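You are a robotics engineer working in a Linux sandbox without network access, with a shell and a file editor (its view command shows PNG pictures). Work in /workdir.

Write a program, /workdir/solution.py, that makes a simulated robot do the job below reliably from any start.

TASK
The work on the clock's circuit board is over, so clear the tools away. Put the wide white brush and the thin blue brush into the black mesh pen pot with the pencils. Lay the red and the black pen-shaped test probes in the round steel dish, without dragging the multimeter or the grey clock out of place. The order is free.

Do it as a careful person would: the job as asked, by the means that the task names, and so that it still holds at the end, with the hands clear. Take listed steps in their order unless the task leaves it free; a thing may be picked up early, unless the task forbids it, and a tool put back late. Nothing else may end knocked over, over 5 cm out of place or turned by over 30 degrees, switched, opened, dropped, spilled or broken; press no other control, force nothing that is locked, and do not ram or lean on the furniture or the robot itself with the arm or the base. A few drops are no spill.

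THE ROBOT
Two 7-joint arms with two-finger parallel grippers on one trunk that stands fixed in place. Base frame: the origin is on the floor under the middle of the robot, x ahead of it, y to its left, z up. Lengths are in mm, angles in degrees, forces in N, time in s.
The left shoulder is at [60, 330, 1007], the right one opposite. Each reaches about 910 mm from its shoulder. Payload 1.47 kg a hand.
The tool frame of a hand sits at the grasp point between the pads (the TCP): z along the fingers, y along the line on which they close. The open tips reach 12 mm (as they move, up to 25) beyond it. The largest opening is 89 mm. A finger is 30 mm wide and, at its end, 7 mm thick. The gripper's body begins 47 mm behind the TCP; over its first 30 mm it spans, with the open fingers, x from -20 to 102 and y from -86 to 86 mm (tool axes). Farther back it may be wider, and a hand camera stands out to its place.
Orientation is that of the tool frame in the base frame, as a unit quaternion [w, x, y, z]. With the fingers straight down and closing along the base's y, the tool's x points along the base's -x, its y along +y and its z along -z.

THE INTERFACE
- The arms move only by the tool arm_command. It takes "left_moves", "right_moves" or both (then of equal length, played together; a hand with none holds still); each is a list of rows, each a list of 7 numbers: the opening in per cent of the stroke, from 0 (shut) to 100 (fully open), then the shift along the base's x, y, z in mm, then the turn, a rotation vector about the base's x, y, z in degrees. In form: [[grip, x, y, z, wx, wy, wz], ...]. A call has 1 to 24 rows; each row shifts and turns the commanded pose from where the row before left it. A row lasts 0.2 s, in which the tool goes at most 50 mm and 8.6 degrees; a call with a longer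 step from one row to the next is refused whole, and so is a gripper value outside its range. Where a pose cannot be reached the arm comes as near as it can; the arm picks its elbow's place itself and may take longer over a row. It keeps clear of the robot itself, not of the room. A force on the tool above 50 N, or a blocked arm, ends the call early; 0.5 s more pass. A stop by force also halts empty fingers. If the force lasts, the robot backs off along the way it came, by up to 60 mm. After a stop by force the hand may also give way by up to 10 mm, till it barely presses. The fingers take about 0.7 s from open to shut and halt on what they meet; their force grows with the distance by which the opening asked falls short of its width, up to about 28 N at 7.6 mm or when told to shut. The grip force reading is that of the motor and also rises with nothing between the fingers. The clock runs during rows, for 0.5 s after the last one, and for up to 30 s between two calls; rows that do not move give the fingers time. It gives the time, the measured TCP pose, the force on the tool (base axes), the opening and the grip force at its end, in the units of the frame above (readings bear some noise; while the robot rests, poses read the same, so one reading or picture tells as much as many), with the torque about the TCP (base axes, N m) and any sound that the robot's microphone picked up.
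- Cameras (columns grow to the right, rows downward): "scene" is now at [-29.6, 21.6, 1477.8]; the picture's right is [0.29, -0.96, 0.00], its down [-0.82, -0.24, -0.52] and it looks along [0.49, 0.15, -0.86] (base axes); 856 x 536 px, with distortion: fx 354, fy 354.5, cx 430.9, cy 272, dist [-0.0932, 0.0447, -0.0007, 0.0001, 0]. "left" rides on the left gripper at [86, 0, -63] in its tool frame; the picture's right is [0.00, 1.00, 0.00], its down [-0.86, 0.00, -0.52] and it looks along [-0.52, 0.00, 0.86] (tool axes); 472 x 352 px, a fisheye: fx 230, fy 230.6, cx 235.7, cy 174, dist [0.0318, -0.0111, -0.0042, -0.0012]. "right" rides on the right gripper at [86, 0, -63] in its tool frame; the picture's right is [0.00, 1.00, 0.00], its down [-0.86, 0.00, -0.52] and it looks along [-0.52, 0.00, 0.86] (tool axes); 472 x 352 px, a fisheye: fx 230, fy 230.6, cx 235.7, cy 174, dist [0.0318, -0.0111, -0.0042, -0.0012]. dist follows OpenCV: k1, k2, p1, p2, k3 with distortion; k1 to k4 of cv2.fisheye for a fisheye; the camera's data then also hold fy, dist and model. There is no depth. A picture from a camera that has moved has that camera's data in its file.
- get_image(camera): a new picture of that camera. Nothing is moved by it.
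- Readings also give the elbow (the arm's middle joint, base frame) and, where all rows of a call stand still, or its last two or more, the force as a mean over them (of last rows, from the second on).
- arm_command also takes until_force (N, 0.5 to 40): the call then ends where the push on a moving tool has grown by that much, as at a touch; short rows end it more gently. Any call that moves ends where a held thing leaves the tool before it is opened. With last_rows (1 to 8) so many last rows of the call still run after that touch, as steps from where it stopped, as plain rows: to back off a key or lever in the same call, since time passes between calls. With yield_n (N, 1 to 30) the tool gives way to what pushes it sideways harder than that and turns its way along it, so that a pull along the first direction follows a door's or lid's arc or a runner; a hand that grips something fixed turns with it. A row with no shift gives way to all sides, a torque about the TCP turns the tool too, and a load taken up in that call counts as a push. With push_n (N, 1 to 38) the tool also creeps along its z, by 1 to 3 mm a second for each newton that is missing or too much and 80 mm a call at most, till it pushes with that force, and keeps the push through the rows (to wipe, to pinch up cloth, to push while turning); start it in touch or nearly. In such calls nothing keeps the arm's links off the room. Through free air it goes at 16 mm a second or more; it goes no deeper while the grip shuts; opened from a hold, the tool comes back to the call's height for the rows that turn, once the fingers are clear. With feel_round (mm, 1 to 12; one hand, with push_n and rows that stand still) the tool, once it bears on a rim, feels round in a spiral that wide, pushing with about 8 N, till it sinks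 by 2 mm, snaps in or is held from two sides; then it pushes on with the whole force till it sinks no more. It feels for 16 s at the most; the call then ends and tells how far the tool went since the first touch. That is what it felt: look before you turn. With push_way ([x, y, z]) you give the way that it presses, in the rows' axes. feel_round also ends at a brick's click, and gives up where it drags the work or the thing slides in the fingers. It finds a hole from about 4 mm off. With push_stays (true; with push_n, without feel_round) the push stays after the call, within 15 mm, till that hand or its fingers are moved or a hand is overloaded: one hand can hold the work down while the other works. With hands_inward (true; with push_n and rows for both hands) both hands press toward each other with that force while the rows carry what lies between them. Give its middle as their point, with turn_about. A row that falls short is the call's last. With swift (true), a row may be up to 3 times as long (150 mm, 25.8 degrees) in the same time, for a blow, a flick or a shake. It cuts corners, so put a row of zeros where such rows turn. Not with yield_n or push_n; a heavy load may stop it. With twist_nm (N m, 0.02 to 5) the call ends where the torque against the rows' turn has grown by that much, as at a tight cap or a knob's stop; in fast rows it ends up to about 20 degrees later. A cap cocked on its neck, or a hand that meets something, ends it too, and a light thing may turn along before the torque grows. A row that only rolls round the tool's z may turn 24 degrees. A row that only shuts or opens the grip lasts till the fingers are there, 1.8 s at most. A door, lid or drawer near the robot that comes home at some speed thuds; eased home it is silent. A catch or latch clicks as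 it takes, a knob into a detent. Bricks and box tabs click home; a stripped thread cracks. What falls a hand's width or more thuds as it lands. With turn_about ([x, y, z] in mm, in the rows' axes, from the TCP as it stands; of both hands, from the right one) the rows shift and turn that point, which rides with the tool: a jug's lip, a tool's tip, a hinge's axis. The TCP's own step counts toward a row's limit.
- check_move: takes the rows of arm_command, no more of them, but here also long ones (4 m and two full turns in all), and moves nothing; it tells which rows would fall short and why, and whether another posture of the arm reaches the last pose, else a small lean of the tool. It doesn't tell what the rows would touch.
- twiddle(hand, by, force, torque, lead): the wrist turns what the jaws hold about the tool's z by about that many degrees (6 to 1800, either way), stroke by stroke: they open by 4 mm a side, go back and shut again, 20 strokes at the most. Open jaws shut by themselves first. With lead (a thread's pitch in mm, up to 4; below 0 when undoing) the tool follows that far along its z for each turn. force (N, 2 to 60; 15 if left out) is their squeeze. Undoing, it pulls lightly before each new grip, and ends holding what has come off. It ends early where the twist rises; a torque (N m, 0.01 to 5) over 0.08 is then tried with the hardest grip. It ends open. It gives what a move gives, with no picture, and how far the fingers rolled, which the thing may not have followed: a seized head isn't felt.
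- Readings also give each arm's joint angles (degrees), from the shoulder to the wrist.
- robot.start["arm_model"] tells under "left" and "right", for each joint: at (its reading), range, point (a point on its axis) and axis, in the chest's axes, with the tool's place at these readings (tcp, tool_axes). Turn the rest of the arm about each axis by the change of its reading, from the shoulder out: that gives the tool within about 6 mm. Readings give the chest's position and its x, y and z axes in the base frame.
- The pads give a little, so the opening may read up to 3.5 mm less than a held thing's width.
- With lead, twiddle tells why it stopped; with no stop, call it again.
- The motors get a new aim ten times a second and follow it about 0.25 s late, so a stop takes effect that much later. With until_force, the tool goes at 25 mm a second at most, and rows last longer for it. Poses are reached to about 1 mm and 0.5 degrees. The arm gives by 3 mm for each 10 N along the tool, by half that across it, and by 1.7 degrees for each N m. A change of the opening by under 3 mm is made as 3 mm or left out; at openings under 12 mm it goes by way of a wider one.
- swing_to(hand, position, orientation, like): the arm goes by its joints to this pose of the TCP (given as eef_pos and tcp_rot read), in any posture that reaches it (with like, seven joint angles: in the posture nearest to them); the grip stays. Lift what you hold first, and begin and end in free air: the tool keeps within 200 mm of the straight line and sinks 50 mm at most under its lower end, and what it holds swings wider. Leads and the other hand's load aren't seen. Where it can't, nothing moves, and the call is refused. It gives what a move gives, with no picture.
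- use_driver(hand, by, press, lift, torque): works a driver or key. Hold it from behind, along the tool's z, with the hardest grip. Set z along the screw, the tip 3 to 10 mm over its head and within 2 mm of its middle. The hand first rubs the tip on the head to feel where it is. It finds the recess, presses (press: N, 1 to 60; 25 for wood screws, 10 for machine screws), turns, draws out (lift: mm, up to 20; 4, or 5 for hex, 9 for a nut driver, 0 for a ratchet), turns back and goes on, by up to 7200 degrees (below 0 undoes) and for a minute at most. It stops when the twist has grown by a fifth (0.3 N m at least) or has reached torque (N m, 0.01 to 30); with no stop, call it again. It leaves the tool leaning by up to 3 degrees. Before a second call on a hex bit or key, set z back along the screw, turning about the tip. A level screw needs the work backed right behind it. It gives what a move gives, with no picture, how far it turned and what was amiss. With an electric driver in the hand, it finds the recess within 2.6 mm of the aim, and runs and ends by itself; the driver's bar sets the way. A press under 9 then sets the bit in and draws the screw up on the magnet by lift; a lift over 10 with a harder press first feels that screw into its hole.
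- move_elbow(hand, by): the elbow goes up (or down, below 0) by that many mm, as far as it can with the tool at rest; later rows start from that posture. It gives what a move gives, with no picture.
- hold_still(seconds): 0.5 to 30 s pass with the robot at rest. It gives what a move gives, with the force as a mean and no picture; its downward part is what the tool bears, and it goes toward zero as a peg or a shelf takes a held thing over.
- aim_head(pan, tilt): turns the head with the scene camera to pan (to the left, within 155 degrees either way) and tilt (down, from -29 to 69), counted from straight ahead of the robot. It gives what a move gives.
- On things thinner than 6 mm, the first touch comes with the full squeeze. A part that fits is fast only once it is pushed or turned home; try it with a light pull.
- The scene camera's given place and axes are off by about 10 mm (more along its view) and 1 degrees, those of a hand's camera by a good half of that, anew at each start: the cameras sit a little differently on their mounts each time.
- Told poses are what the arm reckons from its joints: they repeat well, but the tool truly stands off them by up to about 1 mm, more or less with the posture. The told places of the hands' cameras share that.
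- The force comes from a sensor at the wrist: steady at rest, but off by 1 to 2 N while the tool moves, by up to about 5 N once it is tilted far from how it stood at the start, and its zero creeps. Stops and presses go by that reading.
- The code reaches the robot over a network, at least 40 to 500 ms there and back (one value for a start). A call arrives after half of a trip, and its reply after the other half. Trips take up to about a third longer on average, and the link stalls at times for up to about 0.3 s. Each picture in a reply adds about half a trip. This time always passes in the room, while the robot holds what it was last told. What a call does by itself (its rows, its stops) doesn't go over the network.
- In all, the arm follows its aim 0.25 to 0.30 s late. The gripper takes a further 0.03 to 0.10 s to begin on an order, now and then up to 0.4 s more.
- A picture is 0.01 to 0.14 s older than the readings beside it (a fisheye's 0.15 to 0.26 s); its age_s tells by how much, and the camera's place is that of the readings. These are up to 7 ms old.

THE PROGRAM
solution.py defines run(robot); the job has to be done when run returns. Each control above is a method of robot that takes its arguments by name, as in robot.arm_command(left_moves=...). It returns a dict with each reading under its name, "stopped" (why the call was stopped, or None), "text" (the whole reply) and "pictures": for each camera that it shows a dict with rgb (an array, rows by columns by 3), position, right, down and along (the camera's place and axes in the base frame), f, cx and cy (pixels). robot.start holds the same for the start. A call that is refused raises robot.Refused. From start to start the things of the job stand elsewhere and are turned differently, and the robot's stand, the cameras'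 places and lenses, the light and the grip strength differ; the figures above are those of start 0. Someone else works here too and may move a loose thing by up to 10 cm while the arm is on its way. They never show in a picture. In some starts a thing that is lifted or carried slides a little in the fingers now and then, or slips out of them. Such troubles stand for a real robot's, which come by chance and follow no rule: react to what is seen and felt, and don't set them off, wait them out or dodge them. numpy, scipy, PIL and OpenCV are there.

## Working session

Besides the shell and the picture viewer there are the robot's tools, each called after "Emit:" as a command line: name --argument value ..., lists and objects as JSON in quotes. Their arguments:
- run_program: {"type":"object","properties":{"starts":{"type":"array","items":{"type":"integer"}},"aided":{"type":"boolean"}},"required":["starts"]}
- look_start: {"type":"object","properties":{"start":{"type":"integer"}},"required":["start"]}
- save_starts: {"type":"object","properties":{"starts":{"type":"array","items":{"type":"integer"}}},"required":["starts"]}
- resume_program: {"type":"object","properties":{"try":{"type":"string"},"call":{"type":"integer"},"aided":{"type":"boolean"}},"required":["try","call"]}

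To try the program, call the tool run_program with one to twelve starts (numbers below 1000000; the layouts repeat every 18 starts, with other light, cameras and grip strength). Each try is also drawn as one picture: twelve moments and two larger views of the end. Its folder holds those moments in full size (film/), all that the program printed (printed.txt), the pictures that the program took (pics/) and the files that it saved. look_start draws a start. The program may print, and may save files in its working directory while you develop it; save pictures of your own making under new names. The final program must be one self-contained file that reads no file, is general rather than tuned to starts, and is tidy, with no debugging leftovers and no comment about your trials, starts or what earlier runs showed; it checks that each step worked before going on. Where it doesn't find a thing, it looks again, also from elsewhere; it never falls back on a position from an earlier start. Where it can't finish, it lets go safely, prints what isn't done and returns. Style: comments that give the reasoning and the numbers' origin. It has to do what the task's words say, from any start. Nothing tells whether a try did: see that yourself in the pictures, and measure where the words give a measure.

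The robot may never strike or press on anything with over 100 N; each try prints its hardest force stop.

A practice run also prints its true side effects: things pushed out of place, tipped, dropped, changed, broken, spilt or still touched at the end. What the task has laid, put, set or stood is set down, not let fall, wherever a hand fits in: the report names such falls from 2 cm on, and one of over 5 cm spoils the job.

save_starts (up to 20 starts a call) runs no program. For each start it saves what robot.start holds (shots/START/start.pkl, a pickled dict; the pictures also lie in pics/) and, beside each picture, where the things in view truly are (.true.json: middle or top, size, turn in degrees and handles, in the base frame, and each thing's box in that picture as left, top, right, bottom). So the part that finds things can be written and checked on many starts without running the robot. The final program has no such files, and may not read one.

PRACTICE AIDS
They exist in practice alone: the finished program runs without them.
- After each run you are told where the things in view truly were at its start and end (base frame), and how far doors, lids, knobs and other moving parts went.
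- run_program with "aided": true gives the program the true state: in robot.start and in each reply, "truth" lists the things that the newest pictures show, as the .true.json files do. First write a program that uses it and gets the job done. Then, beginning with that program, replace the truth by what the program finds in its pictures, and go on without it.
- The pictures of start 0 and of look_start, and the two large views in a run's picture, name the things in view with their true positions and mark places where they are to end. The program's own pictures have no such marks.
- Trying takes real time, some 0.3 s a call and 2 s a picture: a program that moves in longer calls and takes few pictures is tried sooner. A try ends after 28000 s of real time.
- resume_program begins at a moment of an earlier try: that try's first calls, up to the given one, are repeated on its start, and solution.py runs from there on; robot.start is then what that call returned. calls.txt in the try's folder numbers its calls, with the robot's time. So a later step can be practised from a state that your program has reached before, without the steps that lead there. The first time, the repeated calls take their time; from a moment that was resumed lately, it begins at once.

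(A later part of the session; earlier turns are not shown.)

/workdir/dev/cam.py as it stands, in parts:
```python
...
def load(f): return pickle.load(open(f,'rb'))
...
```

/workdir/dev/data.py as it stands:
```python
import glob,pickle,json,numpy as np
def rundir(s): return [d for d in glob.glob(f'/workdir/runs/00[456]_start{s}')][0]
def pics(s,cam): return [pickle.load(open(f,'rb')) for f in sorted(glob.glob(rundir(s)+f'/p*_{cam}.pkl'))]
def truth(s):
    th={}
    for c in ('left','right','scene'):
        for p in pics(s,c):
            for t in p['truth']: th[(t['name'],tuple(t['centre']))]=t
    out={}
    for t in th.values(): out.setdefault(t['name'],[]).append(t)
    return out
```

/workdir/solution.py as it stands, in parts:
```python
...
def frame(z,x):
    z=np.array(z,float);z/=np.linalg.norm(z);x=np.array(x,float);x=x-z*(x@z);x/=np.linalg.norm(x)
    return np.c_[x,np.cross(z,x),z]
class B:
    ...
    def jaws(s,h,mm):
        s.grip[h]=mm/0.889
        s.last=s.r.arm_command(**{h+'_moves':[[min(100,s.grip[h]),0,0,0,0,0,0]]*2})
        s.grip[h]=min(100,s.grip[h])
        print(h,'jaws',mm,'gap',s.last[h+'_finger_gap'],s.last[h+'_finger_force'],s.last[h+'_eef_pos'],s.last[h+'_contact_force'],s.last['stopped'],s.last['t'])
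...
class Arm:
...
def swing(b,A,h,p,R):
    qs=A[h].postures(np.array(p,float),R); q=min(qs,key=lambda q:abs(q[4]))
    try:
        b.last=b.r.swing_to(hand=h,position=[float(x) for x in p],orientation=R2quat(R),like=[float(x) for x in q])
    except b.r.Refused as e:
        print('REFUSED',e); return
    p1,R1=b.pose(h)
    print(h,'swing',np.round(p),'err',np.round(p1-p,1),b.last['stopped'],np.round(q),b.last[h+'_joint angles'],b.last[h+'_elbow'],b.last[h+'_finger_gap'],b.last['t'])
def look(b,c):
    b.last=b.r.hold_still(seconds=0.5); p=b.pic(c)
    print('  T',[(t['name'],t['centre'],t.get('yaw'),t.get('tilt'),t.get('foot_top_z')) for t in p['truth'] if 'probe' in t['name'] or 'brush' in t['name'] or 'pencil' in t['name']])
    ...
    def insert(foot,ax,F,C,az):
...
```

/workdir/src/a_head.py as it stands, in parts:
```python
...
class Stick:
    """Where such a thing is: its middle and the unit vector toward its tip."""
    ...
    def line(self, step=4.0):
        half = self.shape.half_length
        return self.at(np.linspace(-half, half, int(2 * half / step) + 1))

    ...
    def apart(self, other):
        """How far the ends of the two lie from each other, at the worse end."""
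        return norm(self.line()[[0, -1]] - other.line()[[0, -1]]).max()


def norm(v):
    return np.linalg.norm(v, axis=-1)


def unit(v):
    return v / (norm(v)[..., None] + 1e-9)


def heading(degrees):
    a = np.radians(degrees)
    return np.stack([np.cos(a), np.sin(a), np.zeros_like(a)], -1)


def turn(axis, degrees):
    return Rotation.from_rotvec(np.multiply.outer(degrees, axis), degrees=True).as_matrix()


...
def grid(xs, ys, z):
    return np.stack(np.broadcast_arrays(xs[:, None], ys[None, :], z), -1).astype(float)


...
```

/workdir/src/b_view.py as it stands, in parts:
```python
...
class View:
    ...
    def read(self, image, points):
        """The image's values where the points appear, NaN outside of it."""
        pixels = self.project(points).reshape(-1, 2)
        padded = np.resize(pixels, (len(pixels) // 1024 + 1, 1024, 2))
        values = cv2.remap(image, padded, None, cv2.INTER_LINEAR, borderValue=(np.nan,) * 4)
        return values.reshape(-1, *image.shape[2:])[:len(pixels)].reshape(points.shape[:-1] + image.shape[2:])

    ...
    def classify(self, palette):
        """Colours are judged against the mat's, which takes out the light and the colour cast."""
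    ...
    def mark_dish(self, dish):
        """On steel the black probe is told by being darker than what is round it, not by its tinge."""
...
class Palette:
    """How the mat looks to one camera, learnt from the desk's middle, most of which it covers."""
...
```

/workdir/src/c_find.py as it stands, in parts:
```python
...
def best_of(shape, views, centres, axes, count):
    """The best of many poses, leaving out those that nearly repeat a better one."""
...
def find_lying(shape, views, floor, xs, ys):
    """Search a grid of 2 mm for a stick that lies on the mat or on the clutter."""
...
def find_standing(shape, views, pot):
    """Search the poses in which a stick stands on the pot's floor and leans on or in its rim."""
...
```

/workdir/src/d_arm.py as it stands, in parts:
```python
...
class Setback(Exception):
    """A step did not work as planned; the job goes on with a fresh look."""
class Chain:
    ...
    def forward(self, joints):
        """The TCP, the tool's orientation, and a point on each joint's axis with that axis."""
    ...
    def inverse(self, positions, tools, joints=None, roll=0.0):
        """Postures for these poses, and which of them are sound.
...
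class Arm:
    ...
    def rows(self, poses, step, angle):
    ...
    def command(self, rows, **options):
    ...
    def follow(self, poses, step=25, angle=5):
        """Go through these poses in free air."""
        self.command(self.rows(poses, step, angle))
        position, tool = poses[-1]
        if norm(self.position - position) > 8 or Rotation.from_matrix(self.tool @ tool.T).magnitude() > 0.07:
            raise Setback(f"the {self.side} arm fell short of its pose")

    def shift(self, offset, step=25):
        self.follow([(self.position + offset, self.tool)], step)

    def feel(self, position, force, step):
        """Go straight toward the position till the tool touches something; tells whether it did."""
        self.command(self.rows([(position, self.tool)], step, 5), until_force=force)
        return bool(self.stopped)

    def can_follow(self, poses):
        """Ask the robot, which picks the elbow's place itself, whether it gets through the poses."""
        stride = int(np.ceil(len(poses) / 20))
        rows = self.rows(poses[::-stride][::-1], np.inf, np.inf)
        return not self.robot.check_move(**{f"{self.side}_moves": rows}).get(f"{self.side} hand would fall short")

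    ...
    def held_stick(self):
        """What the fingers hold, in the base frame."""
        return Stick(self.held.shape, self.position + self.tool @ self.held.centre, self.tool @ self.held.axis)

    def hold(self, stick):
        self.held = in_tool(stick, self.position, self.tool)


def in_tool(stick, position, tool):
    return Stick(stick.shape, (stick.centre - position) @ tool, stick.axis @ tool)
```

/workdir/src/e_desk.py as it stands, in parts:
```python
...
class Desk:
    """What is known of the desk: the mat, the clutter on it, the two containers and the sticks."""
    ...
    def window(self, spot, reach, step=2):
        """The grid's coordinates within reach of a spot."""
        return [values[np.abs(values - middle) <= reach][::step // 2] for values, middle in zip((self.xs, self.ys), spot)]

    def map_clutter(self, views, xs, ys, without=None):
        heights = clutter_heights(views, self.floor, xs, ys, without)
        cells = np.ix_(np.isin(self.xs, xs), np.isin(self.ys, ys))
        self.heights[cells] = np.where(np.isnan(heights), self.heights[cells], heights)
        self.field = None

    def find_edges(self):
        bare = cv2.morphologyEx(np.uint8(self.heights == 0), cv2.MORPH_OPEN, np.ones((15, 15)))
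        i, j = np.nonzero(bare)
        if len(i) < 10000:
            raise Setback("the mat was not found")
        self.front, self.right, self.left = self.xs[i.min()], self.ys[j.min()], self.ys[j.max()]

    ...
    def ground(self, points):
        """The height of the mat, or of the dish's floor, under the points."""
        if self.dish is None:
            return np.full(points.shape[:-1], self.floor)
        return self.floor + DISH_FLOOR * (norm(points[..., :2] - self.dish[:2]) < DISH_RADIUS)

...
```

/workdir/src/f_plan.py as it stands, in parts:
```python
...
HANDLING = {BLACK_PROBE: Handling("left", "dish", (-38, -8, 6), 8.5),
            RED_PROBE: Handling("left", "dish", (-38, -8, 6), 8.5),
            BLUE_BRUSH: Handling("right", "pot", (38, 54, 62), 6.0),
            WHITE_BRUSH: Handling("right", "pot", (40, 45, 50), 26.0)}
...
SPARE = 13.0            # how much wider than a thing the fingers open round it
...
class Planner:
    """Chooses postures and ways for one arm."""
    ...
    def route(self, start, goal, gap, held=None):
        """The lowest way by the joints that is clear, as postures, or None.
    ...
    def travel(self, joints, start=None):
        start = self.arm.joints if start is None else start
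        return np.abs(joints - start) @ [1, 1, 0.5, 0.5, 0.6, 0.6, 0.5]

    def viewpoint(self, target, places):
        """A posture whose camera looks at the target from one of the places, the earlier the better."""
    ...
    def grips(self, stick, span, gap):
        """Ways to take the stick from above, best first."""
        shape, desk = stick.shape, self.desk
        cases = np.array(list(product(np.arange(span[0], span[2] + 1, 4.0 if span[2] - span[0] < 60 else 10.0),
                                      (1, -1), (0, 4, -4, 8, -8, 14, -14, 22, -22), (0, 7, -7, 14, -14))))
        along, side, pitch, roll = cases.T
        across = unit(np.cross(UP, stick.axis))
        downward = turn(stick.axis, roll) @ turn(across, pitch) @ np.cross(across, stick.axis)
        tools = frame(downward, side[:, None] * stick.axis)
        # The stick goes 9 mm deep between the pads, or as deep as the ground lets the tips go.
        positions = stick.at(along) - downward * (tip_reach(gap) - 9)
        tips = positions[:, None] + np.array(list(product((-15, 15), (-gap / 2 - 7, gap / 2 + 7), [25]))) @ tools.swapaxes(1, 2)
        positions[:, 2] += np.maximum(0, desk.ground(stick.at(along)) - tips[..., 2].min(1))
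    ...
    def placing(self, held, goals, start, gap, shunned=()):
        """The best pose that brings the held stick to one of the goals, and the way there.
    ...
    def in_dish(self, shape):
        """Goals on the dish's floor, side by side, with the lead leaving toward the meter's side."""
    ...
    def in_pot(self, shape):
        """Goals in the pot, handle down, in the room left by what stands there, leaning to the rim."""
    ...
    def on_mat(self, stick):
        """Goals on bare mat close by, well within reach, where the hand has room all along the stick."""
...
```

```bash
cd /workdir && cat > src/g_job.py <<'E'
# ---------------------------------------------------------------------------------- the job

# The first look over the desk: (camera's place, heading, tilt of the hand). The hand turns a lot
# between the views, which is what lets the camera's mount be told from the mat's height.
SURVEY = {"right": [((500, -60, 1090), -40, 10), ((600, -110, 1070), -100, 28), ((720, -130, 1070), -170, 31),
                    ((660, 40, 1040), -150, 22), ((540, -70, 1070), -200, 20), ((580, -300, 1060), -270, -4)],
          "left": [((510, 330, 1080), 40, 10), ((620, 460, 1030), 110, 25), ((760, 480, 1020), 190, 31),
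                   ((700, 280, 1020), 170, 25), ((560, 260, 1030), 100, 20), ((620, 540, 1040), 265, -4)]}
SURVEYED = {"right": (-350, 250), "left": (50, 680)}
REST = {"right": ((450, -340, 1150), -180, 10), "left": ((450, 400, 1150), 180, 10)}
ROUGH_FLOOR = 750.0     # a desk's usual height; the calibration starts from it


class Job:
    def __init__(self, robot):
        self.arms = {side: Arm(robot, side) for side in ("right", "left")}
        self.desk = Desk(ROUGH_FLOOR)
        self.planners = {side: Planner(arm, self.other(arm), self.desk) for side, arm in self.arms.items()}
        self.recent = None      # (spot, views) of the last look round, till something is handled

    def other(self, arm):
        return self.arms["left" if arm.side == "right" else "right"]

    # ------------------------------------------------------------------ moving

    def posture(self, arm, camera, bearing, tilt):
        tool = turn(UP, bearing) @ turn(np.array([0, 1.0, 0]), tilt) @ np.diag([-1.0, 1, -1])
        return arm.chain.inverse((camera - tool @ CAMERA_AT)[None], tool[None])[0][0]

    def go(self, arm, joints):
        """Take the empty hand to a posture."""
        if np.abs(joints - arm.joints).max() < 2:
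            return
        way = self.planners[arm.side].route(arm.joints, joints, arm.gap)
        if way is None:
            raise Setback(f"no clear way for the {arm.side} arm")
        arched = np.abs(way - np.linspace(way[0], way[-1], len(way))).max() > 1
        stops = sorted({len(way) // 5, len(way) * 4 // 5, len(way) - 1}) if arched else [len(way) - 1]
        for last, stop in zip([0] + stops, stops):
            if stop > last and not arm.swing(way[stop]):
                arm.follow(list(zip(*arm.chain.forward(way[last + 1:stop + 1])[:2])), 40, 8)

    def carry(self, arm, way):
        """Take the hand with its load gently along a way."""
        poses = list(zip(*arm.chain.forward(way[1:])[:2]))
        if arm.can_follow(poses):
            arm.follow(poses, 30, 6)
        elif not all(arm.swing(joints) for joints in way[::-5][::-1]):
            raise Setback("the robot refused the way")

    def rest(self, arm):
        self.go(arm, self.posture(arm, *REST[arm.side]))

    def take_turn(self, arm):
        """Only one arm works at a time."""
        self.rest(self.other(arm))
        return self.planners[arm.side]

    # ------------------------------------------------------------------ looking

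    def survey(self):
        """Calibrate both cameras, map the desk and note where everything is."""
        desk, views, floors = self.desk, {}, []
        for side, arm in self.arms.items():
            views[side] = []
            arm.jaws(89)
            for offset in ((0, 0, 0), (-35, 20, 15)):
                for camera, bearing, tilt in SURVEY[side]:
                    if arm.swing(self.posture(arm, np.add(camera, offset), bearing, tilt)):
                        views[side].append(arm.look())
                arm.mount, floor, error = calibrate(views[side], np.arange(380.0, 920), np.arange(*SURVEYED[side], 1.0), ROUGH_FLOOR)
                if error < 1.2:
                    break
            if error > 3:
                raise Setback(f"the {side} camera's views of the desk do not agree")
            floors.append(floor)
            arm.palette = Palette(views[side], grid(np.arange(490, 800, 3), np.arange(-260, 580, 3), floor).reshape(-1, 3))
            for view in views[side]:
                view.classify(arm.palette)
            arm.swing(self.posture(arm, *REST[side]))
        desk.floor = np.mean(floors)
        for side, ys in (("right", desk.ys[desk.ys < 170]), ("left", desk.ys[desk.ys >= 170])):
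            desk.map_clutter(views[side], desk.xs, ys)
        desk.find_edges()
        for shape, handling in HANDLING.items():
            low, high = SURVEYED[handling.side]
            middle = np.array([desk.front + 200, (low + high) / 2])
            self.find_home(handling.home, views[handling.side], middle, 300)
            self.find_stick(shape, views[handling.side], middle, 300)

    def find_home(self, home, views, spot, reach):
        """Look for the pot or the dish within reach of a spot; tells whether it is there."""
        desk = self.desk
        score, place = (find_pot if home == "pot" else find_dish)(views, desk.floor, *desk.window(spot, reach, 6))
        if score < (0.25 if home == "pot" else 0.35):
            return False
        setattr(desk, home, place)
        desk.field = None
        if home == "dish":
            for view in views:
                view.mark_dish(place)
        elif len(views) > 1:
            for pencil in PENCILS:
                stick = find_standing(pencil, views, place)
                if stick.score > pencil.least:
                    desk.sticks[pencil] = stick
        return True

    def find_stick(self, shape, views, spot, reach):
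        """Look for a tool within reach of a spot, lying about or standing in the pot."""
        desk = self.desk
        found = [find_lying(shape, views, desk.floor, *desk.window(spot, reach))]
        if HANDLING[shape].home == "pot" and desk.pot is not None:
            found.append(find_standing(shape, views, desk.pot))
        stick = max(found, key=lambda stick: stick.score)
        if stick.score < shape.least:
            return None
        desk.sticks[shape] = stick
        return stick

    def look_round(self, spot):
        """Three views of a spot from different sides. The containers near it are found anew."""
        if self.recent and norm(self.recent[0] - spot[:2]) < 60:
            return self.recent[1]
        desk, arm = self.desk, self.arms["left" if spot[1] > self.desk.right + 480 else "right"]
        planner, views = self.take_turn(arm), []
        target = np.r_[spot[:2], desk.floor + 25]
        inward = unit((arm.chain.points[0] - target) * [1, 1, 0])
        for bearing in (105, 0, -105):
            places = [target + turn(UP, bearing) @ inward * radius + inward * pull + UP * height
                      for radius, pull, height in ((110, 0, 250), (120, 0, 300), (110, 60, 270), (120, 40, 350), (70, 120, 320))]
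            joints = planner.viewpoint(target, places)
            if joints is not None:
                self.go(arm, joints)
                if arm.gap < 80:
                    arm.jaws(89)
                views.append(arm.look())
        if len(views) < 2:
            raise Setback("no viewpoint within reach")
        for home in ("pot", "dish"):
            place = getattr(desk, home)
            if place is not None and norm(place[:2] - spot[:2]) < 220:
                self.find_home(home, views, place, 130)
        self.recent = spot[:2], views
        return views

    def search_spots(self, near):
        """The place where a thing was last seen, then all the mat, the nearest parts first."""
        desk = self.desk
        spots = [np.array([desk.front + 190, y]) for y in np.linspace(desk.right + 130, desk.left - 130, 4)]
        return spots if near is None else [near[:2]] + sorted(spots, key=lambda spot: norm(spot - near[:2]))

    def locate(self, shape):
        """A fresh, close view of a tool, and of the clutter round it."""
        last = self.desk.sticks.pop(shape, None)
        for spot in self.search_spots(last and last.centre):
            views = self.look_round(spot)
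            stick = self.find_stick(shape, views, spot, 250)
            if stick and norm(stick.centre[:2] - self.recent[0]) > 90:
                views = self.look_round(stick.centre)
                stick = self.find_stick(shape, views, stick.centre, 150)
            if stick:
                self.desk.map_clutter(views, *self.desk.window(stick.centre, 170), without=stick)
                return stick
        self.desk.sticks.pop(shape, None)
        return None

    def locate_home(self, home):
        for spot in self.search_spots(getattr(self.desk, home)):
            if self.find_home(home, self.look_round(spot), spot, 200):
                return
        raise Setback(f"the {home} was not found")

    def is_home(self, stick):
        desk, (foot, top) = self.desk, sorted(stick.line()[[0, -1]], key=lambda end: end[2])
        if HANDLING[stick.shape].home == "dish":
            return (desk.dish is not None and norm(stick.line()[:, :2] - desk.dish[:2]).max() < DISH_RADIUS
                    and stick.centre[2] < desk.floor + DISH_HEIGHT - 6)
        if desk.pot is None or top[2] < desk.floor + POT_HEIGHT + 15:
            return False
        at_rim = foot + (top - foot) * (desk.floor + POT_HEIGHT - foot[2]) / (top[2] - foot[2])
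        return foot[2] < desk.floor + 30 and max(norm(foot[:2] - desk.pot[:2]), norm(at_rim[:2] - desk.pot[:2])) < POT_RADIUS + 2

    def watch(self, arm):
        """Two views by the idle hand of the pot and of the brush that hangs above it."""
        watcher, pot = self.other(arm), self.desk.pot
        behind = -unit(arm.tool[:, 2] * [1, 1, 0])
        views, taken = [], []
        watcher.jaws(89)
        for bearing in (130, 90, 170, 110, 150, 70, 50):
            if len(views) < 2 and heading(bearing) @ behind < 0.45 and all(abs(bearing - b) > 35 for b in taken):
                places = [pot + heading(bearing) * out + UP * height for out, height in ((240, 350), (280, 390), (210, 450))]
                joints = self.planners[watcher.side].viewpoint(pot + UP * 120, places)
                if joints is not None:
                    self.go(watcher, joints)
                    views.append(watcher.look())
                    taken.append(bearing)
        return views

    def see_in_hand(self, arm, views):
        """Measure how the stick sits between the pads, where it can only have slid and swivelled."""
        stick, pads = arm.held_stick(), arm.position + 18 * arm.tool[:, 2]
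        angle, slide = np.array(list(product(np.arange(-45.0, 46, 3), np.arange(-30.0, 31, 6)))).T
        swivel = turn(arm.tool[:, 1], angle)
        axes = swivel @ stick.axis
        guess = best_of(stick.shape, views, pads + swivel @ (stick.centre - pads) + slide[:, None] * axes, axes, 1)[0]
        seen = refine(guess, views, [np.cross(arm.tool[:, 1], guess.axis), 0.4 * arm.tool[:, 1]], 3)
        if seen.score > 0.6 * stick.shape.least:
            arm.hold(seen)

    # ------------------------------------------------------------------ handling

    def goals(self, planner, stick, home):
        if home == "mat":
            return planner.on_mat(stick)
        return planner.in_pot(stick.shape) if home == "pot" else planner.in_dish(stick.shape)

    def choose_grip(self, planner, stick, home, span, shunned):
        """The grip that is best together with the placing that it allows, and the cost of both."""
        gap = HANDLING[stick.shape].width + SPARE
        goals = self.goals(planner, stick, home)
        grips = [grip for grip in planner.grips(stick, span, gap) if all(norm(grip.position - p) > 7 for p in shunned)]
        best = None, np.inf
        # The hand can face either way along the stick, which leads to quite different placings.
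        for facing in (1, -1):
            for grip in [grip for grip in grips if facing * grip.tool[:, 0] @ stick.axis > 0][:2] if goals else []:
                plan = planner.placing(in_tool(stick, grip.position, grip.tool), goals, grip.above, gap)
                if plan and grip.cost + plan[0].cost < best[1]:
                    best = grip, grip.cost + plan[0].cost
        return best

    def put_away(self, stick, shunned):
        """Take a tool to its container, or first to a better place on the mat if it lies awkwardly."""
        shape, handling = stick.shape, HANDLING[stick.shape]
        if getattr(self.desk, handling.home) is None:
            self.locate_home(handling.home)
            return
        arm, home = self.arms[handling.side], handling.home
        grip, cost = self.choose_grip(self.take_turn(arm), stick, home, handling.span, shunned)
        if cost > 200:
            span = (-0.7 * shape.half_length, 0, handling.span[2])
            for helper in (arm, self.other(arm)):
                aside, effort = self.choose_grip(self.take_turn(helper), stick, "mat", span, shunned)
                if effort + 130 < cost:
                    arm, home, grip, cost = helper, "mat", aside, effort + 130
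                    break
        if grip is None:
            shunned.clear()
            raise Setback(f"no way to take the {shape.name}")
        self.take_turn(arm)
        self.recent = None
        self.pick_up(arm, stick, grip, shunned)
        try:
            self.put_down(arm, home)
        finally:
            if arm.held:
                self.desk.sticks[shape] = arm.held_stick()

    def pick_up(self, arm, stick, grip, shunned):
        shape, width = stick.shape, HANDLING[stick.shape].width
        relative = frame(stick.axis, UP).T
        offset, tool = relative @ (grip.position - stick.centre), relative @ grip.tool
        arm.jaws(width + SPARE)
        self.go(arm, grip.above)
        # Look on the way down, twice: the thing may have been moved since it was found.
        for height in (20, 6):
            seen = refine(stick, [arm.look()], [unit(np.cross(UP, stick.axis))], 2.5)
            if seen.score < max(0.45 * stick.score, 0.7 * shape.least) or seen.apart(stick) > 12:
                raise Setback(f"the {shape.name} is not where it was")
            seen.score, stick = stick.score, seen
            position = stick.centre + frame(stick.axis, UP) @ offset
            position[2] = grip.position[2]
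            arm.follow([(np.r_[position[:2], arm.position[2]], frame(stick.axis, UP) @ tool)])
            if arm.feel(position + UP * height, 3, 5):
                shunned.append(grip.position)
                raise Setback(f"something is in the way to the {shape.name}")
        # Thin things are only held if the tips reach the ground, so that is felt for.
        low = stick.at((position - stick.centre) @ stick.axis)[2] - self.desk.ground(position) < 14
        if arm.feel(position - UP * (6 if low else 0), 2, 2):
            if arm.position[2] > position[2] + 6:
                shunned.append(grip.position)
                raise Setback(f"something is in the way to the {shape.name}")
            stick.centre[2] += min(0.0, arm.position[2] - position[2])
            arm.shift(UP * (0.6 if shape.half_height < 4 else 1.5))
        arm.jaws(0)
        if not 3 < arm.gap < width + 6:
            arm.jaws(width + SPARE)
            shunned.append(grip.position)
            raise Setback(f"the fingers missed the {shape.name}")
        arm.hold(stick)
        # The pads centre the stick and line it up.
        arm.held.centre[1] = arm.held.axis[1] = 0
        arm.held.axis = unit(arm.held.axis)
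        arm.shift(grip.approach, 15)

    def put_down(self, arm, home):
        """Bring what the hand holds above its place, look, lower it by touch, and let go."""
        desk, planner, shape = self.desk, self.planners[arm.side], arm.held.shape
        gap, shunned, looked = arm.gap + SPARE, [], False
        for _ in range(8):
            goals = self.goals(planner, arm.held_stick(), home)
            plan = goals and planner.placing(arm.held, goals, arm.joints, gap, shunned)
            if looked and not (plan and planner.travel(plan[0].above) < 50):
                looked = False
                self.rest(self.other(arm))
                continue
            if not plan:
                break
            pose, way = plan
            try:
                self.carry(arm, way)
                if not looked and home != "mat":
                    looked = self.look_before_placing(arm, home)
                    continue
                if self.lower(arm, pose, home):
                    return self.let_go(arm, gap, home)
            finally:
                desk.sticks[shape] = arm.held_stick() if arm.held else Stick(shape, arm.position, UP)
            shunned.append(pose.position)
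            looked = False
            arm.follow([(pose.position + pose.approach, pose.tool)], 15)
        raise Setback(f"no way to put the {shape.name} in its place")

    def look_before_placing(self, arm, home):
        """Find the container once more and see how the tool sits; tells whether all is near enough."""
        desk, before = self.desk, getattr(self.desk, home)
        own = [arm.look()]
        views = self.watch(arm) if home == "pot" else own
        if not (views and self.find_home(home, views, before, 130)):
            raise Setback(f"the {home} is not where it was")
        moved = getattr(desk, home) - before
        for shape, stick in desk.sticks.items():
            if shape in HANDLING and HANDLING[shape].home == home and norm(stick.centre[:2] - before[:2]) < 60:
                stick.centre = stick.centre + moved
        if home == "pot":
            self.see_in_hand(arm, views + own)
        return norm(moved) < 25

    def lower(self, arm, pose, home):
        """Go down till the tool rests; tells whether that happened where it should."""
        way_down = -unit(pose.approach)
        if not arm.feel(pose.position - 12 * way_down, 2.5, 5) and not arm.feel(pose.position + 12 * way_down, 1.5, 2):
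            return False
        if (pose.position - arm.position) @ way_down > 14:
            return False
        if home == "pot":
            # The pot's floor feels just like the mat, so only a look tells that the pot is still there.
            before = self.desk.pot
            if not self.find_home("pot", [self.other(arm).look()], before, 130) or norm(self.desk.pot - before) > 15:
                return False
        return True

    def let_go(self, arm, gap, home):
        stick = arm.held_stick()
        arm.jaws(gap)
        if home == "pot":
            arm.shift(-55 * arm.tool[:, 2], 12)
        arm.shift(UP * 75, 20)
        return stick

    def recover(self):
        """Get both hands empty and clear of the desk."""
        self.recent = None
        for arm in self.arms.values():
            if arm.held:
                try:
                    self.rest(self.other(arm))
                    self.put_down(arm, "mat")
                except Setback as setback:
                    print(setback)
            if arm.held:
                arm.feel(np.r_[arm.position[:2], self.desk.floor], 2, 5)
                arm.jaws(arm.gap + SPARE)
            rise = self.desk.floor + 120 - arm.position[2]
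            if rise > 0:
                arm.command(arm.rows([(arm.position + UP * rise, arm.tool)], 15, 5))

    def run(self):
        """Work till one round over all tools finds each in its place; returns those that are not."""
        self.survey()
        shunned, tries = {shape: [] for shape in HANDLING}, dict.fromkeys(HANDLING, 0)
        done = set()
        while True:
            waiting = [shape for shape in HANDLING if shape not in done and tries[shape] < 7]
            if not waiting:
                return [shape for shape in HANDLING if shape not in done]
            shape = waiting[0]
            try:
                stick = self.locate(shape)
                if stick is None:
                    tries[shape] += 3
                elif self.is_home(stick):
                    done.add(shape)
                else:
                    # Whatever shares its container may be disturbed, and is looked at again afterwards.
                    done -= {other for other in HANDLING if HANDLING[other].home == HANDLING[shape].home}
                    self.put_away(stick, shunned[shape])
                    tries[shape] += 1
            except Setback as setback:
                print(setback)
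                tries[shape] += 1
                self.recover()


def run(robot):
    job = Job(robot)
    left = job.run()
    for arm in job.arms.values():
        job.rest(arm)
    for shape in left:
        print(f"Not done: the {shape.name} is not in the {HANDLING[shape].home}.")
E
python - <<'E'
import sys; sys.path.insert(0,'dev'); from ed import *
sub('src/f_plan.py','(0, 7, -7, 14, -14)','(0, 4, -4, 8, -8, 14, -14)')
sub('src/f_plan.py','< 24.2)','< 23.7)')
sub('src/g_job.py','''                if self.lower(arm, pose, home):
                    return self.let_go(arm, gap, home)
            finally:
                desk.sticks[shape] = arm.held_stick() if arm.held else Stick(shape, arm.position, UP)
''','''                if self.lower(arm, pose, home):
                    break
            finally:
                desk.sticks[shape] = arm.held_stick() if arm.held else Stick(shape, arm.position, UP)
''')
sub('src/g_job.py','''            if not plan:
                break
''','''            if not plan:
                raise Setback(f"no way to put the {shape.name} in its place")
''')
sub('src/g_job.py','''        raise Setback(f"no way to put the {shape.name} in its place")

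''','''        else:
            raise Setback(f"the {shape.name} did not go into its place")
        self.let_go(arm, gap, home)

''')
sub('src/g_job.py','''        stick = arm.held_stick()
        arm.jaws(gap)
''','''        arm.jaws(gap)
''')
sub('src/g_job.py','''        arm.shift(UP * 75, 20)
        return stick
''','''        arm.shift(UP * 75, 20)
''')
sub('src/g_job.py','''        try:
            self.put_down(arm, home)
        finally:
            if arm.held:
                self.desk.sticks[shape] = arm.held_stick()
''','''        self.put_down(arm, home)
''')
E
cat > dev/hooks.py <<'E'


# ==== DEV HOOKS
import builtins, pickle, time, traceback
np.set_printoptions(suppress=True, precision=1, linewidth=250)
_S = {'n': 0, 'truth': {}, 't': 0, 'save': True}
def _log(*a):
    with open('log.txt', 'a') as f: builtins.print('%5.0f' % _S['t'], *a, file=f)
def print(*a):
    _log('PRINT', *a); builtins.print('%.0f' % _S['t'], *a)
def _st(s): return 'None' if s is None else f'{s.shape.name} {s.centre} {np.round(s.axis*100).astype(int)} sc {s.score:.2f}'
def _wrap(cls, name, fmt):
    f = getattr(cls, name)
    def g(self, *a, **k):
        t = time.time()
        try: r = f(self, *a, **k)
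        except Setback as e:
            _log(name, 'SETBACK', e); raise
        m = fmt(self, r, *a, **k)
        if m is not None: _log(name, m, '(%.0fs)' % (time.time() - t))
        return r
    setattr(cls, name, g)
_note = Arm.note
def _n(self, reply):
    _note(self, reply); _S['t'] = reply.get('t', 0); self.reply = reply
Arm.note = _n
class _R:
    def __init__(s, r): s.r = r
    def __getattr__(s, k): return getattr(s.r, k)
    def get_image(s, camera):
        r = s.r.get_image(camera=camera); _S['truth'] = r.get('truth') or []; return r
def _look(self, v):
    p = dict(v.picture); p.update(cam=self.side, truth=_S['truth'], mount=self.mount, held=None if not self.held else (self.held.shape.name, self.held.centre, self.held.axis),
                                  state={k: x for k, x in self.reply.items() if k not in ('pictures', 'truth', 'text')})
    pickle.dump(p, open(f"p{_S['n']:03d}_{self.side}.pkl", 'wb')); _S['n'] += 1
    T = [(t['name'][:6], t['centre'], t.get('yaw'), t.get('tilt')) for t in _S['truth'] if any(w in t['name'] for w in ('probe', 'brush', 'pot', 'dish', 'multim', 'pencil'))]
    new = [t for t in T if t not in _S.setdefault('seen', [])]; _S['seen'] += new
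    return f"p{_S['n']-1:03d} {self.side} cam {v.position} " + ' '.join(f"{n}{np.int32(c).tolist()}y{y:.0f}t{tl}" for n, c, y, tl in new)
_wrap(Arm, 'look', _look)
_a = lambda s: f"{s.side} {s.position} q {np.int32(s.joints)} gap {s.gap} F {s.reply[s.side+'_contact_force']} {s.stopped or ''} {s.reply.get('sound') or ''}"
_wrap(Arm, 'follow', lambda s, r, *a, **k: _a(s))
_wrap(Arm, 'feel', lambda s, r, p, *a: f"to {p} " + _a(s)[:130])
_wrap(Arm, 'swing', lambda s, r, q: None if r and np.abs(q - s.joints).max() < 12 else f"{r} want {np.int32(q)} " + _a(s))
_wrap(Arm, 'jaws', lambda s, r, g: _a(s) if g < 80 else None)
_wrap(Arm, 'can_follow', lambda s, r, p: None if r else 'NO')
_wrap(Job, 'find_home', lambda s, r, h, v, *a: f"{h} {r} {getattr(s.desk, h)} sc {_S.get('bp', 0):.2f} n{len(v)} " + (' '.join(_st(s.desk.sticks.get(p)) for p in PENCILS) if h == 'pot' and len(v) > 1 else ''))
_wrap(Job, 'find_stick', lambda s, r, sh, *a: _st(r) + (f' home {s.is_home(r)}' if r else ' ' + sh.name))
_wrap(Job, 'choose_grip', lambda s, r, pl, st, home, *a: f"{pl.arm.side} {home} cost {r[1]:.0f} " + ('' if r[0] is None else f"grip {r[0].cost:.0f} s {(r[0].position-st.centre)@st.axis:.0f} {r[0].position} z {np.round(r[0].tool[:,2]*100)} x {np.round(r[0].tool[:,0]*100)} q {np.int32(r[0].above)}"))
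_wrap(Job, 'see_in_hand', lambda s, r, arm, v: f"{arm.held.centre} {np.round(arm.held.axis*100)} world " + _st(arm.held_stick()))
_wrap(Job, 'pick_up', lambda s, r, arm, *a: f"held {arm.held.centre} {np.round(arm.held.axis*100)}")
_wrap(Job, 'lower', lambda s, r, arm, pose, home: f"{r} cost {pose.cost:.0f} z {np.round(pose.tool[:,2]*100)} x {np.round(pose.tool[:,0]*100)} off {arm.position-pose.position} " + _st(arm.held_stick()))
_wrap(Job, 'survey', lambda s, r: f"floor {s.desk.floor:.1f} edges {s.desk.front} {s.desk.right} {s.desk.left}")
_bp, _cal, _rf = best_place, calibrate, refine
def best_place(*a):
    r = _bp(*a); _S['bp'] = r[0]; return r
def calibrate(*a):
    r = _cal(*a); _log('calib', np.round(r[0], 2).tolist(), '%.1f %.2f' % r[1:]); return r
def refine(g, v, d, spread, *a, **k):
    r = _rf(g, v, d, spread, *a, **k)
    if spread == 2.5 or (len(d) == 2 and abs(norm(d[1]) - .4) < .01): _log('  seen', _st(r), 'apart %.1f' % r.apart(g))
    return r
_run = run
def run(robot):
    t = time.time()
    try: _run(_R(robot))
    except Exception:
        _log(traceback.format_exc()); raise
    _log('END real %.0f' % (time.time() - t))
E
cat > build.py <<'E'
import glob,sys
s=''.join(open(f).read() for f in sorted(glob.glob('/workdir/src/[a-z]_*.py')))
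if 'final' not in sys.argv: s+=open('/workdir/dev/hooks.py').read()
for a in sys.argv[1:]:
    if a.endswith('.py'): s+=open(a).read()
open('/workdir/solution.py','w').write(s); compile(s,'solution.py','exec'); print(len(s.splitlines()),'lines')
E
python build.py
cat > dev/t11.py <<'E'
import sys,pickle,time; sys.path.insert(0,'/workdir'); sys.path.insert(0,'/workdir/dev')
import glob,data
for f in sorted(glob.glob('/workdir/src/[a-z]_*.py')): exec(compile(open(f).read(),f,'exec'))
import off
np.set_printoptions(suppress=True,precision=0,linewidth=220)
class Rb: pass
def setup(s):
    r=Rb(); r.start=pickle.load(open(f'/workdir/shots/{s}/start.pkl','rb')); J=Job(r); d=J.desk
    V={}
    for h in('right','left'):
        v0,z,pal=off.survey(s,h); V[h]=v0; a=J.arms[h]; a.joints=J.posture(a,*REST[h]); p,R=a.chain.forward(a.joints[None])[:2]; a.position,a.tool=p[0],R[0]
    d.floor=753.
    for side, ys in (("right", d.ys[d.ys < 170]), ("left", d.ys[d.ys >= 170])): d.map_clutter(V[side], d.xs, ys)
    d.find_edges(); T=data.truth(s)
    J.find_home('pot',V['right'],T['pen pot'][0]['centre'],20); J.find_home('dish',V['left'],T['steel parts dish'][0]['centre'],20)
    pr=sorted(T['test probe'],key=lambda t:t['centre'][0])
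    for sh,t in((RED_PROBE,pr[0]),(BLACK_PROBE,pr[1]),(BLUE_BRUSH,T['fine brush'][0]),(WHITE_BRUSH,T['flat brush'][0])):
        a=heading(t['yaw'])
        if sh is WHITE_BRUSH: a=a*np.cos(.21)-UP*np.sin(.21)
        d.sticks[sh]=Stick(sh,np.array(t['centre']),a)
    return J,V
if __name__=='__main__':
  for s in [int(a) for a in sys.argv[1:]]:
    J,V=setup(s); d=J.desk; print('==',s,d.front,d.right,d.left)
    if s==0:
        for h in SURVEY:
            for v in SURVEY[h]+[REST[h]]: print(h,J.posture(J.arms[h],*v))
    for sh,H in HANDLING.items():
        t=time.time(); st=d.sticks[sh]; d.map_clutter(V[H.side],*d.window(st.centre,170),without=st); pl=J.planners[H.side]
        g,c=J.choose_grip(pl,st,H.home,H.span,[])
        if g is not None:
            held=in_tool(st,g.position,g.tool); p,way=pl.placing(held,J.goals(pl,st,H.home),g.above,H.width+SPARE)
            print(sh.name,'cost %.0f grip %.0f s %.0f'%(c,g.cost,(g.position-st.centre)@st.axis),'z',g.tool[:,2]*100,'x.a %.0f'%(g.tool[:,0]@st.axis),g.above,'-> z',p.tool[:,2]*100,'axis',p.tool@held.axis*100,p.above,'%.0fs'%(time.time()-t))
        if c>200:
            g2,c2=J.choose_grip(pl,st,'mat',(-0.7*sh.half_length,0,H.span[2]),[]); print(sh.name,'   mat',c2,None if g2 is None else (g2.position-st.centre)@st.axis,'%.0fs'%(time.time()-t))
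        if g is not None: d.sticks[sh]=Stick(sh,p.position+p.tool@held.centre,p.tool@held.axis)
E
python dev/t11.py 0 3 7 12 13
```

```text
1485 lines
== 0 462.0 -284.0 658.0
right [  20.   17.    0.   87.    9.   81. -121.]
right [  9.  10.   0. 108.  32.  56. -88.]
right [ 18.  16.   0. 108.  -9.  25.  15.]
right [ 32.  21.   0. 101.  -1.  37.   3.]
right [ 40.  -0.   0. 119. -22.  53.  72.]
right [ 11.  11.   0.  98.   4.  70. 100.]
right [ -2. -40.   0. 137.   0.  74.  -2.]
left [  -8.   13.    0.   93.    5.   82. -149.]
left [ -27.   23.    0.   94.   27.   69. -108.]
left [-12.  24.   0. 105.   4.  20.  -5.]
left [  4.  11.   0. 120.   7.  24. -12.]
left [ -7.   4.   0. 118.  24.  59. -99.]
left [-14.  19.   0.  90.   4.  73.  70.]
left [-14. -39.   0. 136.   3.  73. -15.]
black probe cost 13 grip 0 s -10 z [   0.    0. -100.] x.a 1 [-14.  58.   0.  47.  -0.  76.  83.] -> z [   0.    0. -100.] axis [87. 50.  0.] [-11.  17.   0. 115.  -0.  48.  19.] 3s
red probe cost 19 grip 4 s -22 z [   0.    0. -100.] x.a 1 [  4.  21.   0. 107.  -0.  52. -84.] -> z [   0.    0. -100.] axis [87. 50.  0.] [-13.  14.   0. 120.  -0.  46.  17.] 4s
blue brush cost 23 grip 4 s 46 z [  -7.    0. -100.] x.a -1 [ 16.  35.   0.  84.   1.  64. 107.] -> z [ 17. -98.   0.] axis [-14.  -2.  99.] [ 53.  36.   0.  88. -62. 124. -39.] 3s
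white brush cost 124 grip 17 s 43 z [ 22.   4. -98.] x.a -1 [42. 40.  0. 80. -9. 50. 56.] -> z [98. 17. 10.] axis [-10.  -4.  99.] [  22.  -23.    0.  164. -166.   57.   -7.] 4s
== 3 504.0 -284.0 574.0
black probe cost 58 grip 25 s -32 z [ -7.  14. -99.] x.a 1 [ -2.  44.   0.  69.  -9.  71. -89.] -> z [-12.  -7. -99.] axis [87. 50.  0.] [-13.  29.   0.  96.   3.  63.  16.] 5s
red probe cost 77 grip 29 s -17 z [  -7.    7. -100.] x.a 1 [  5.  34.   0.  86.  -4.  65. -81.] -> z [  -6.   -3. -100.] axis [87. 50.  0.] [-10.  30.   0.  95.   2.  59.  19.] 5s
blue brush cost 123 grip 113 s 64 z [ -0.  14. -99.] x.a -1 [ 15.  14.   0. 117.  11.  47. -82.] -> z [ 90. -34. -27.] axis [14. -1. 99.] [ 31.  11.   0. 113. -98.  50. -61.] 2s
white brush cost 98 grip 48 s 46 z [ 16.  12. -98.] x.a 1 [  38.   48.    0.   65.   -0.   55. -134.] -> z [ 50. -86.   8.] axis [ -1.   1. 100.] [ 50.  47.   0.  75. -83. 109. 122.] 3s
== 7 416.0 -284.0 662.0
black probe cost 9 grip 0 s -6 z [   0.    0. -100.] x.a 1 [ -3.  21.   0. 107.  -0.  52. -92.] -> z [   0.    0. -100.] axis [87. 50.  0.] [-13.  11.   0. 123.  -0.  45.  17.] 4s
red probe cost 17 grip 2 s -18 z [   0.    0. -100.] x.a 1 [  5.  13.   0. 119.  -0.  48. -83.] -> z [   0.    0. -100.] axis [87. 50.  0.] [-16.   8.   0. 128.  -0.  44.  14.] 4s
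blue brush cost 15 grip 0 s 54 z [   0.    0. -100.] x.a -1 [ 14.  29.   0.  95.   0.  56. -89.] -> z [  -1. -100.    6.] axis [-16.   7.  99.] [ 52.  28.   0. 102. -53. 131. -29.] 2s
white brush cost 77 grip 10 s 48 z [ 21.  -3. -98.] x.a 1 [  46.   35.    0.   87.  -13.   51. -117.] -> z [17. 98.  0.] axis [ -1.   0. 100.] [ -31.   -3.    0.  141.   74.  104. -141.] 3s
== 12 462.0 -284.0 574.0
black probe cost 12 grip 1 s -15 z [   4.    6. -100.] x.a -1 [ -12.   57.    0.   48.   -3.   72. -138.] -> z [   5.    4. -100.] axis [77. 64.  0.] [ -11.   17.    0.  116.   -3.   43. -149.] 3s
red probe cost 50 grip 33 s -25 z [  -0.    7. -100.] x.a 1 [  5.  21.   0. 107.  -5.  53. -80.] -> z [  -5.   -4. -100.] axis [77. 64. -0.] [-15.  17.   0. 114.   2.  52.  24.] 4s
blue brush    mat 30.936297942109707 -28.799999999999955 2s
white brush cost 57 grip 15 s 47 z [ 22.   4. -98.] x.a -1 [42. 40.  0. 80. -9. 50. 56.] -> z [ 18. -98.  -2.] axis [-10.  -4.  99.] [ 50.  31.   0.  94. -63. 121. -41.] 3s
== 13 504.0 -240.0 620.0
black probe cost 9 grip 0 s -6 z [   0.    0. -100.] x.a 1 [ -7.  41.   0.  75.   0.  64. -97.] -> z [   0.    0. -100.] axis [87. 50.  0.] [-16.  30.   0.  95.   0.  55.  14.] 4s
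red probe cost 19 grip 4 s -22 z [   0.    0. -100.] x.a 1 [ -1.  30.   0.  93.   0.  56. -89.] -> z [   0.    0. -100.] axis [87. 50.  0.] [-18.  26.   0. 101.   0.  52.  12.] 4s
blue brush cost 55 grip 33 s 40 z [ 13.   6. -99.] x.a 1 [21. 63.  0. 38.  1. 71. -4.] -> z [ 65. -75.  13.] axis [12.  8. 99.] [ 39.  40.   0.  90. -97.  93. 121.] 2s
white brush cost 255 grip 151 s 48 z [ 28.   3. -96.] x.a -1 [ 44.  57.   0.  52. -12.  59.  57.] -> z [ 94. -34.   2.] axis [-10.  -2.  99.] [  26.    4.    0.  133. -127.   63.  -30.] 3s
white brush    mat 215.31421211549142 19.796874716857634 4s
```

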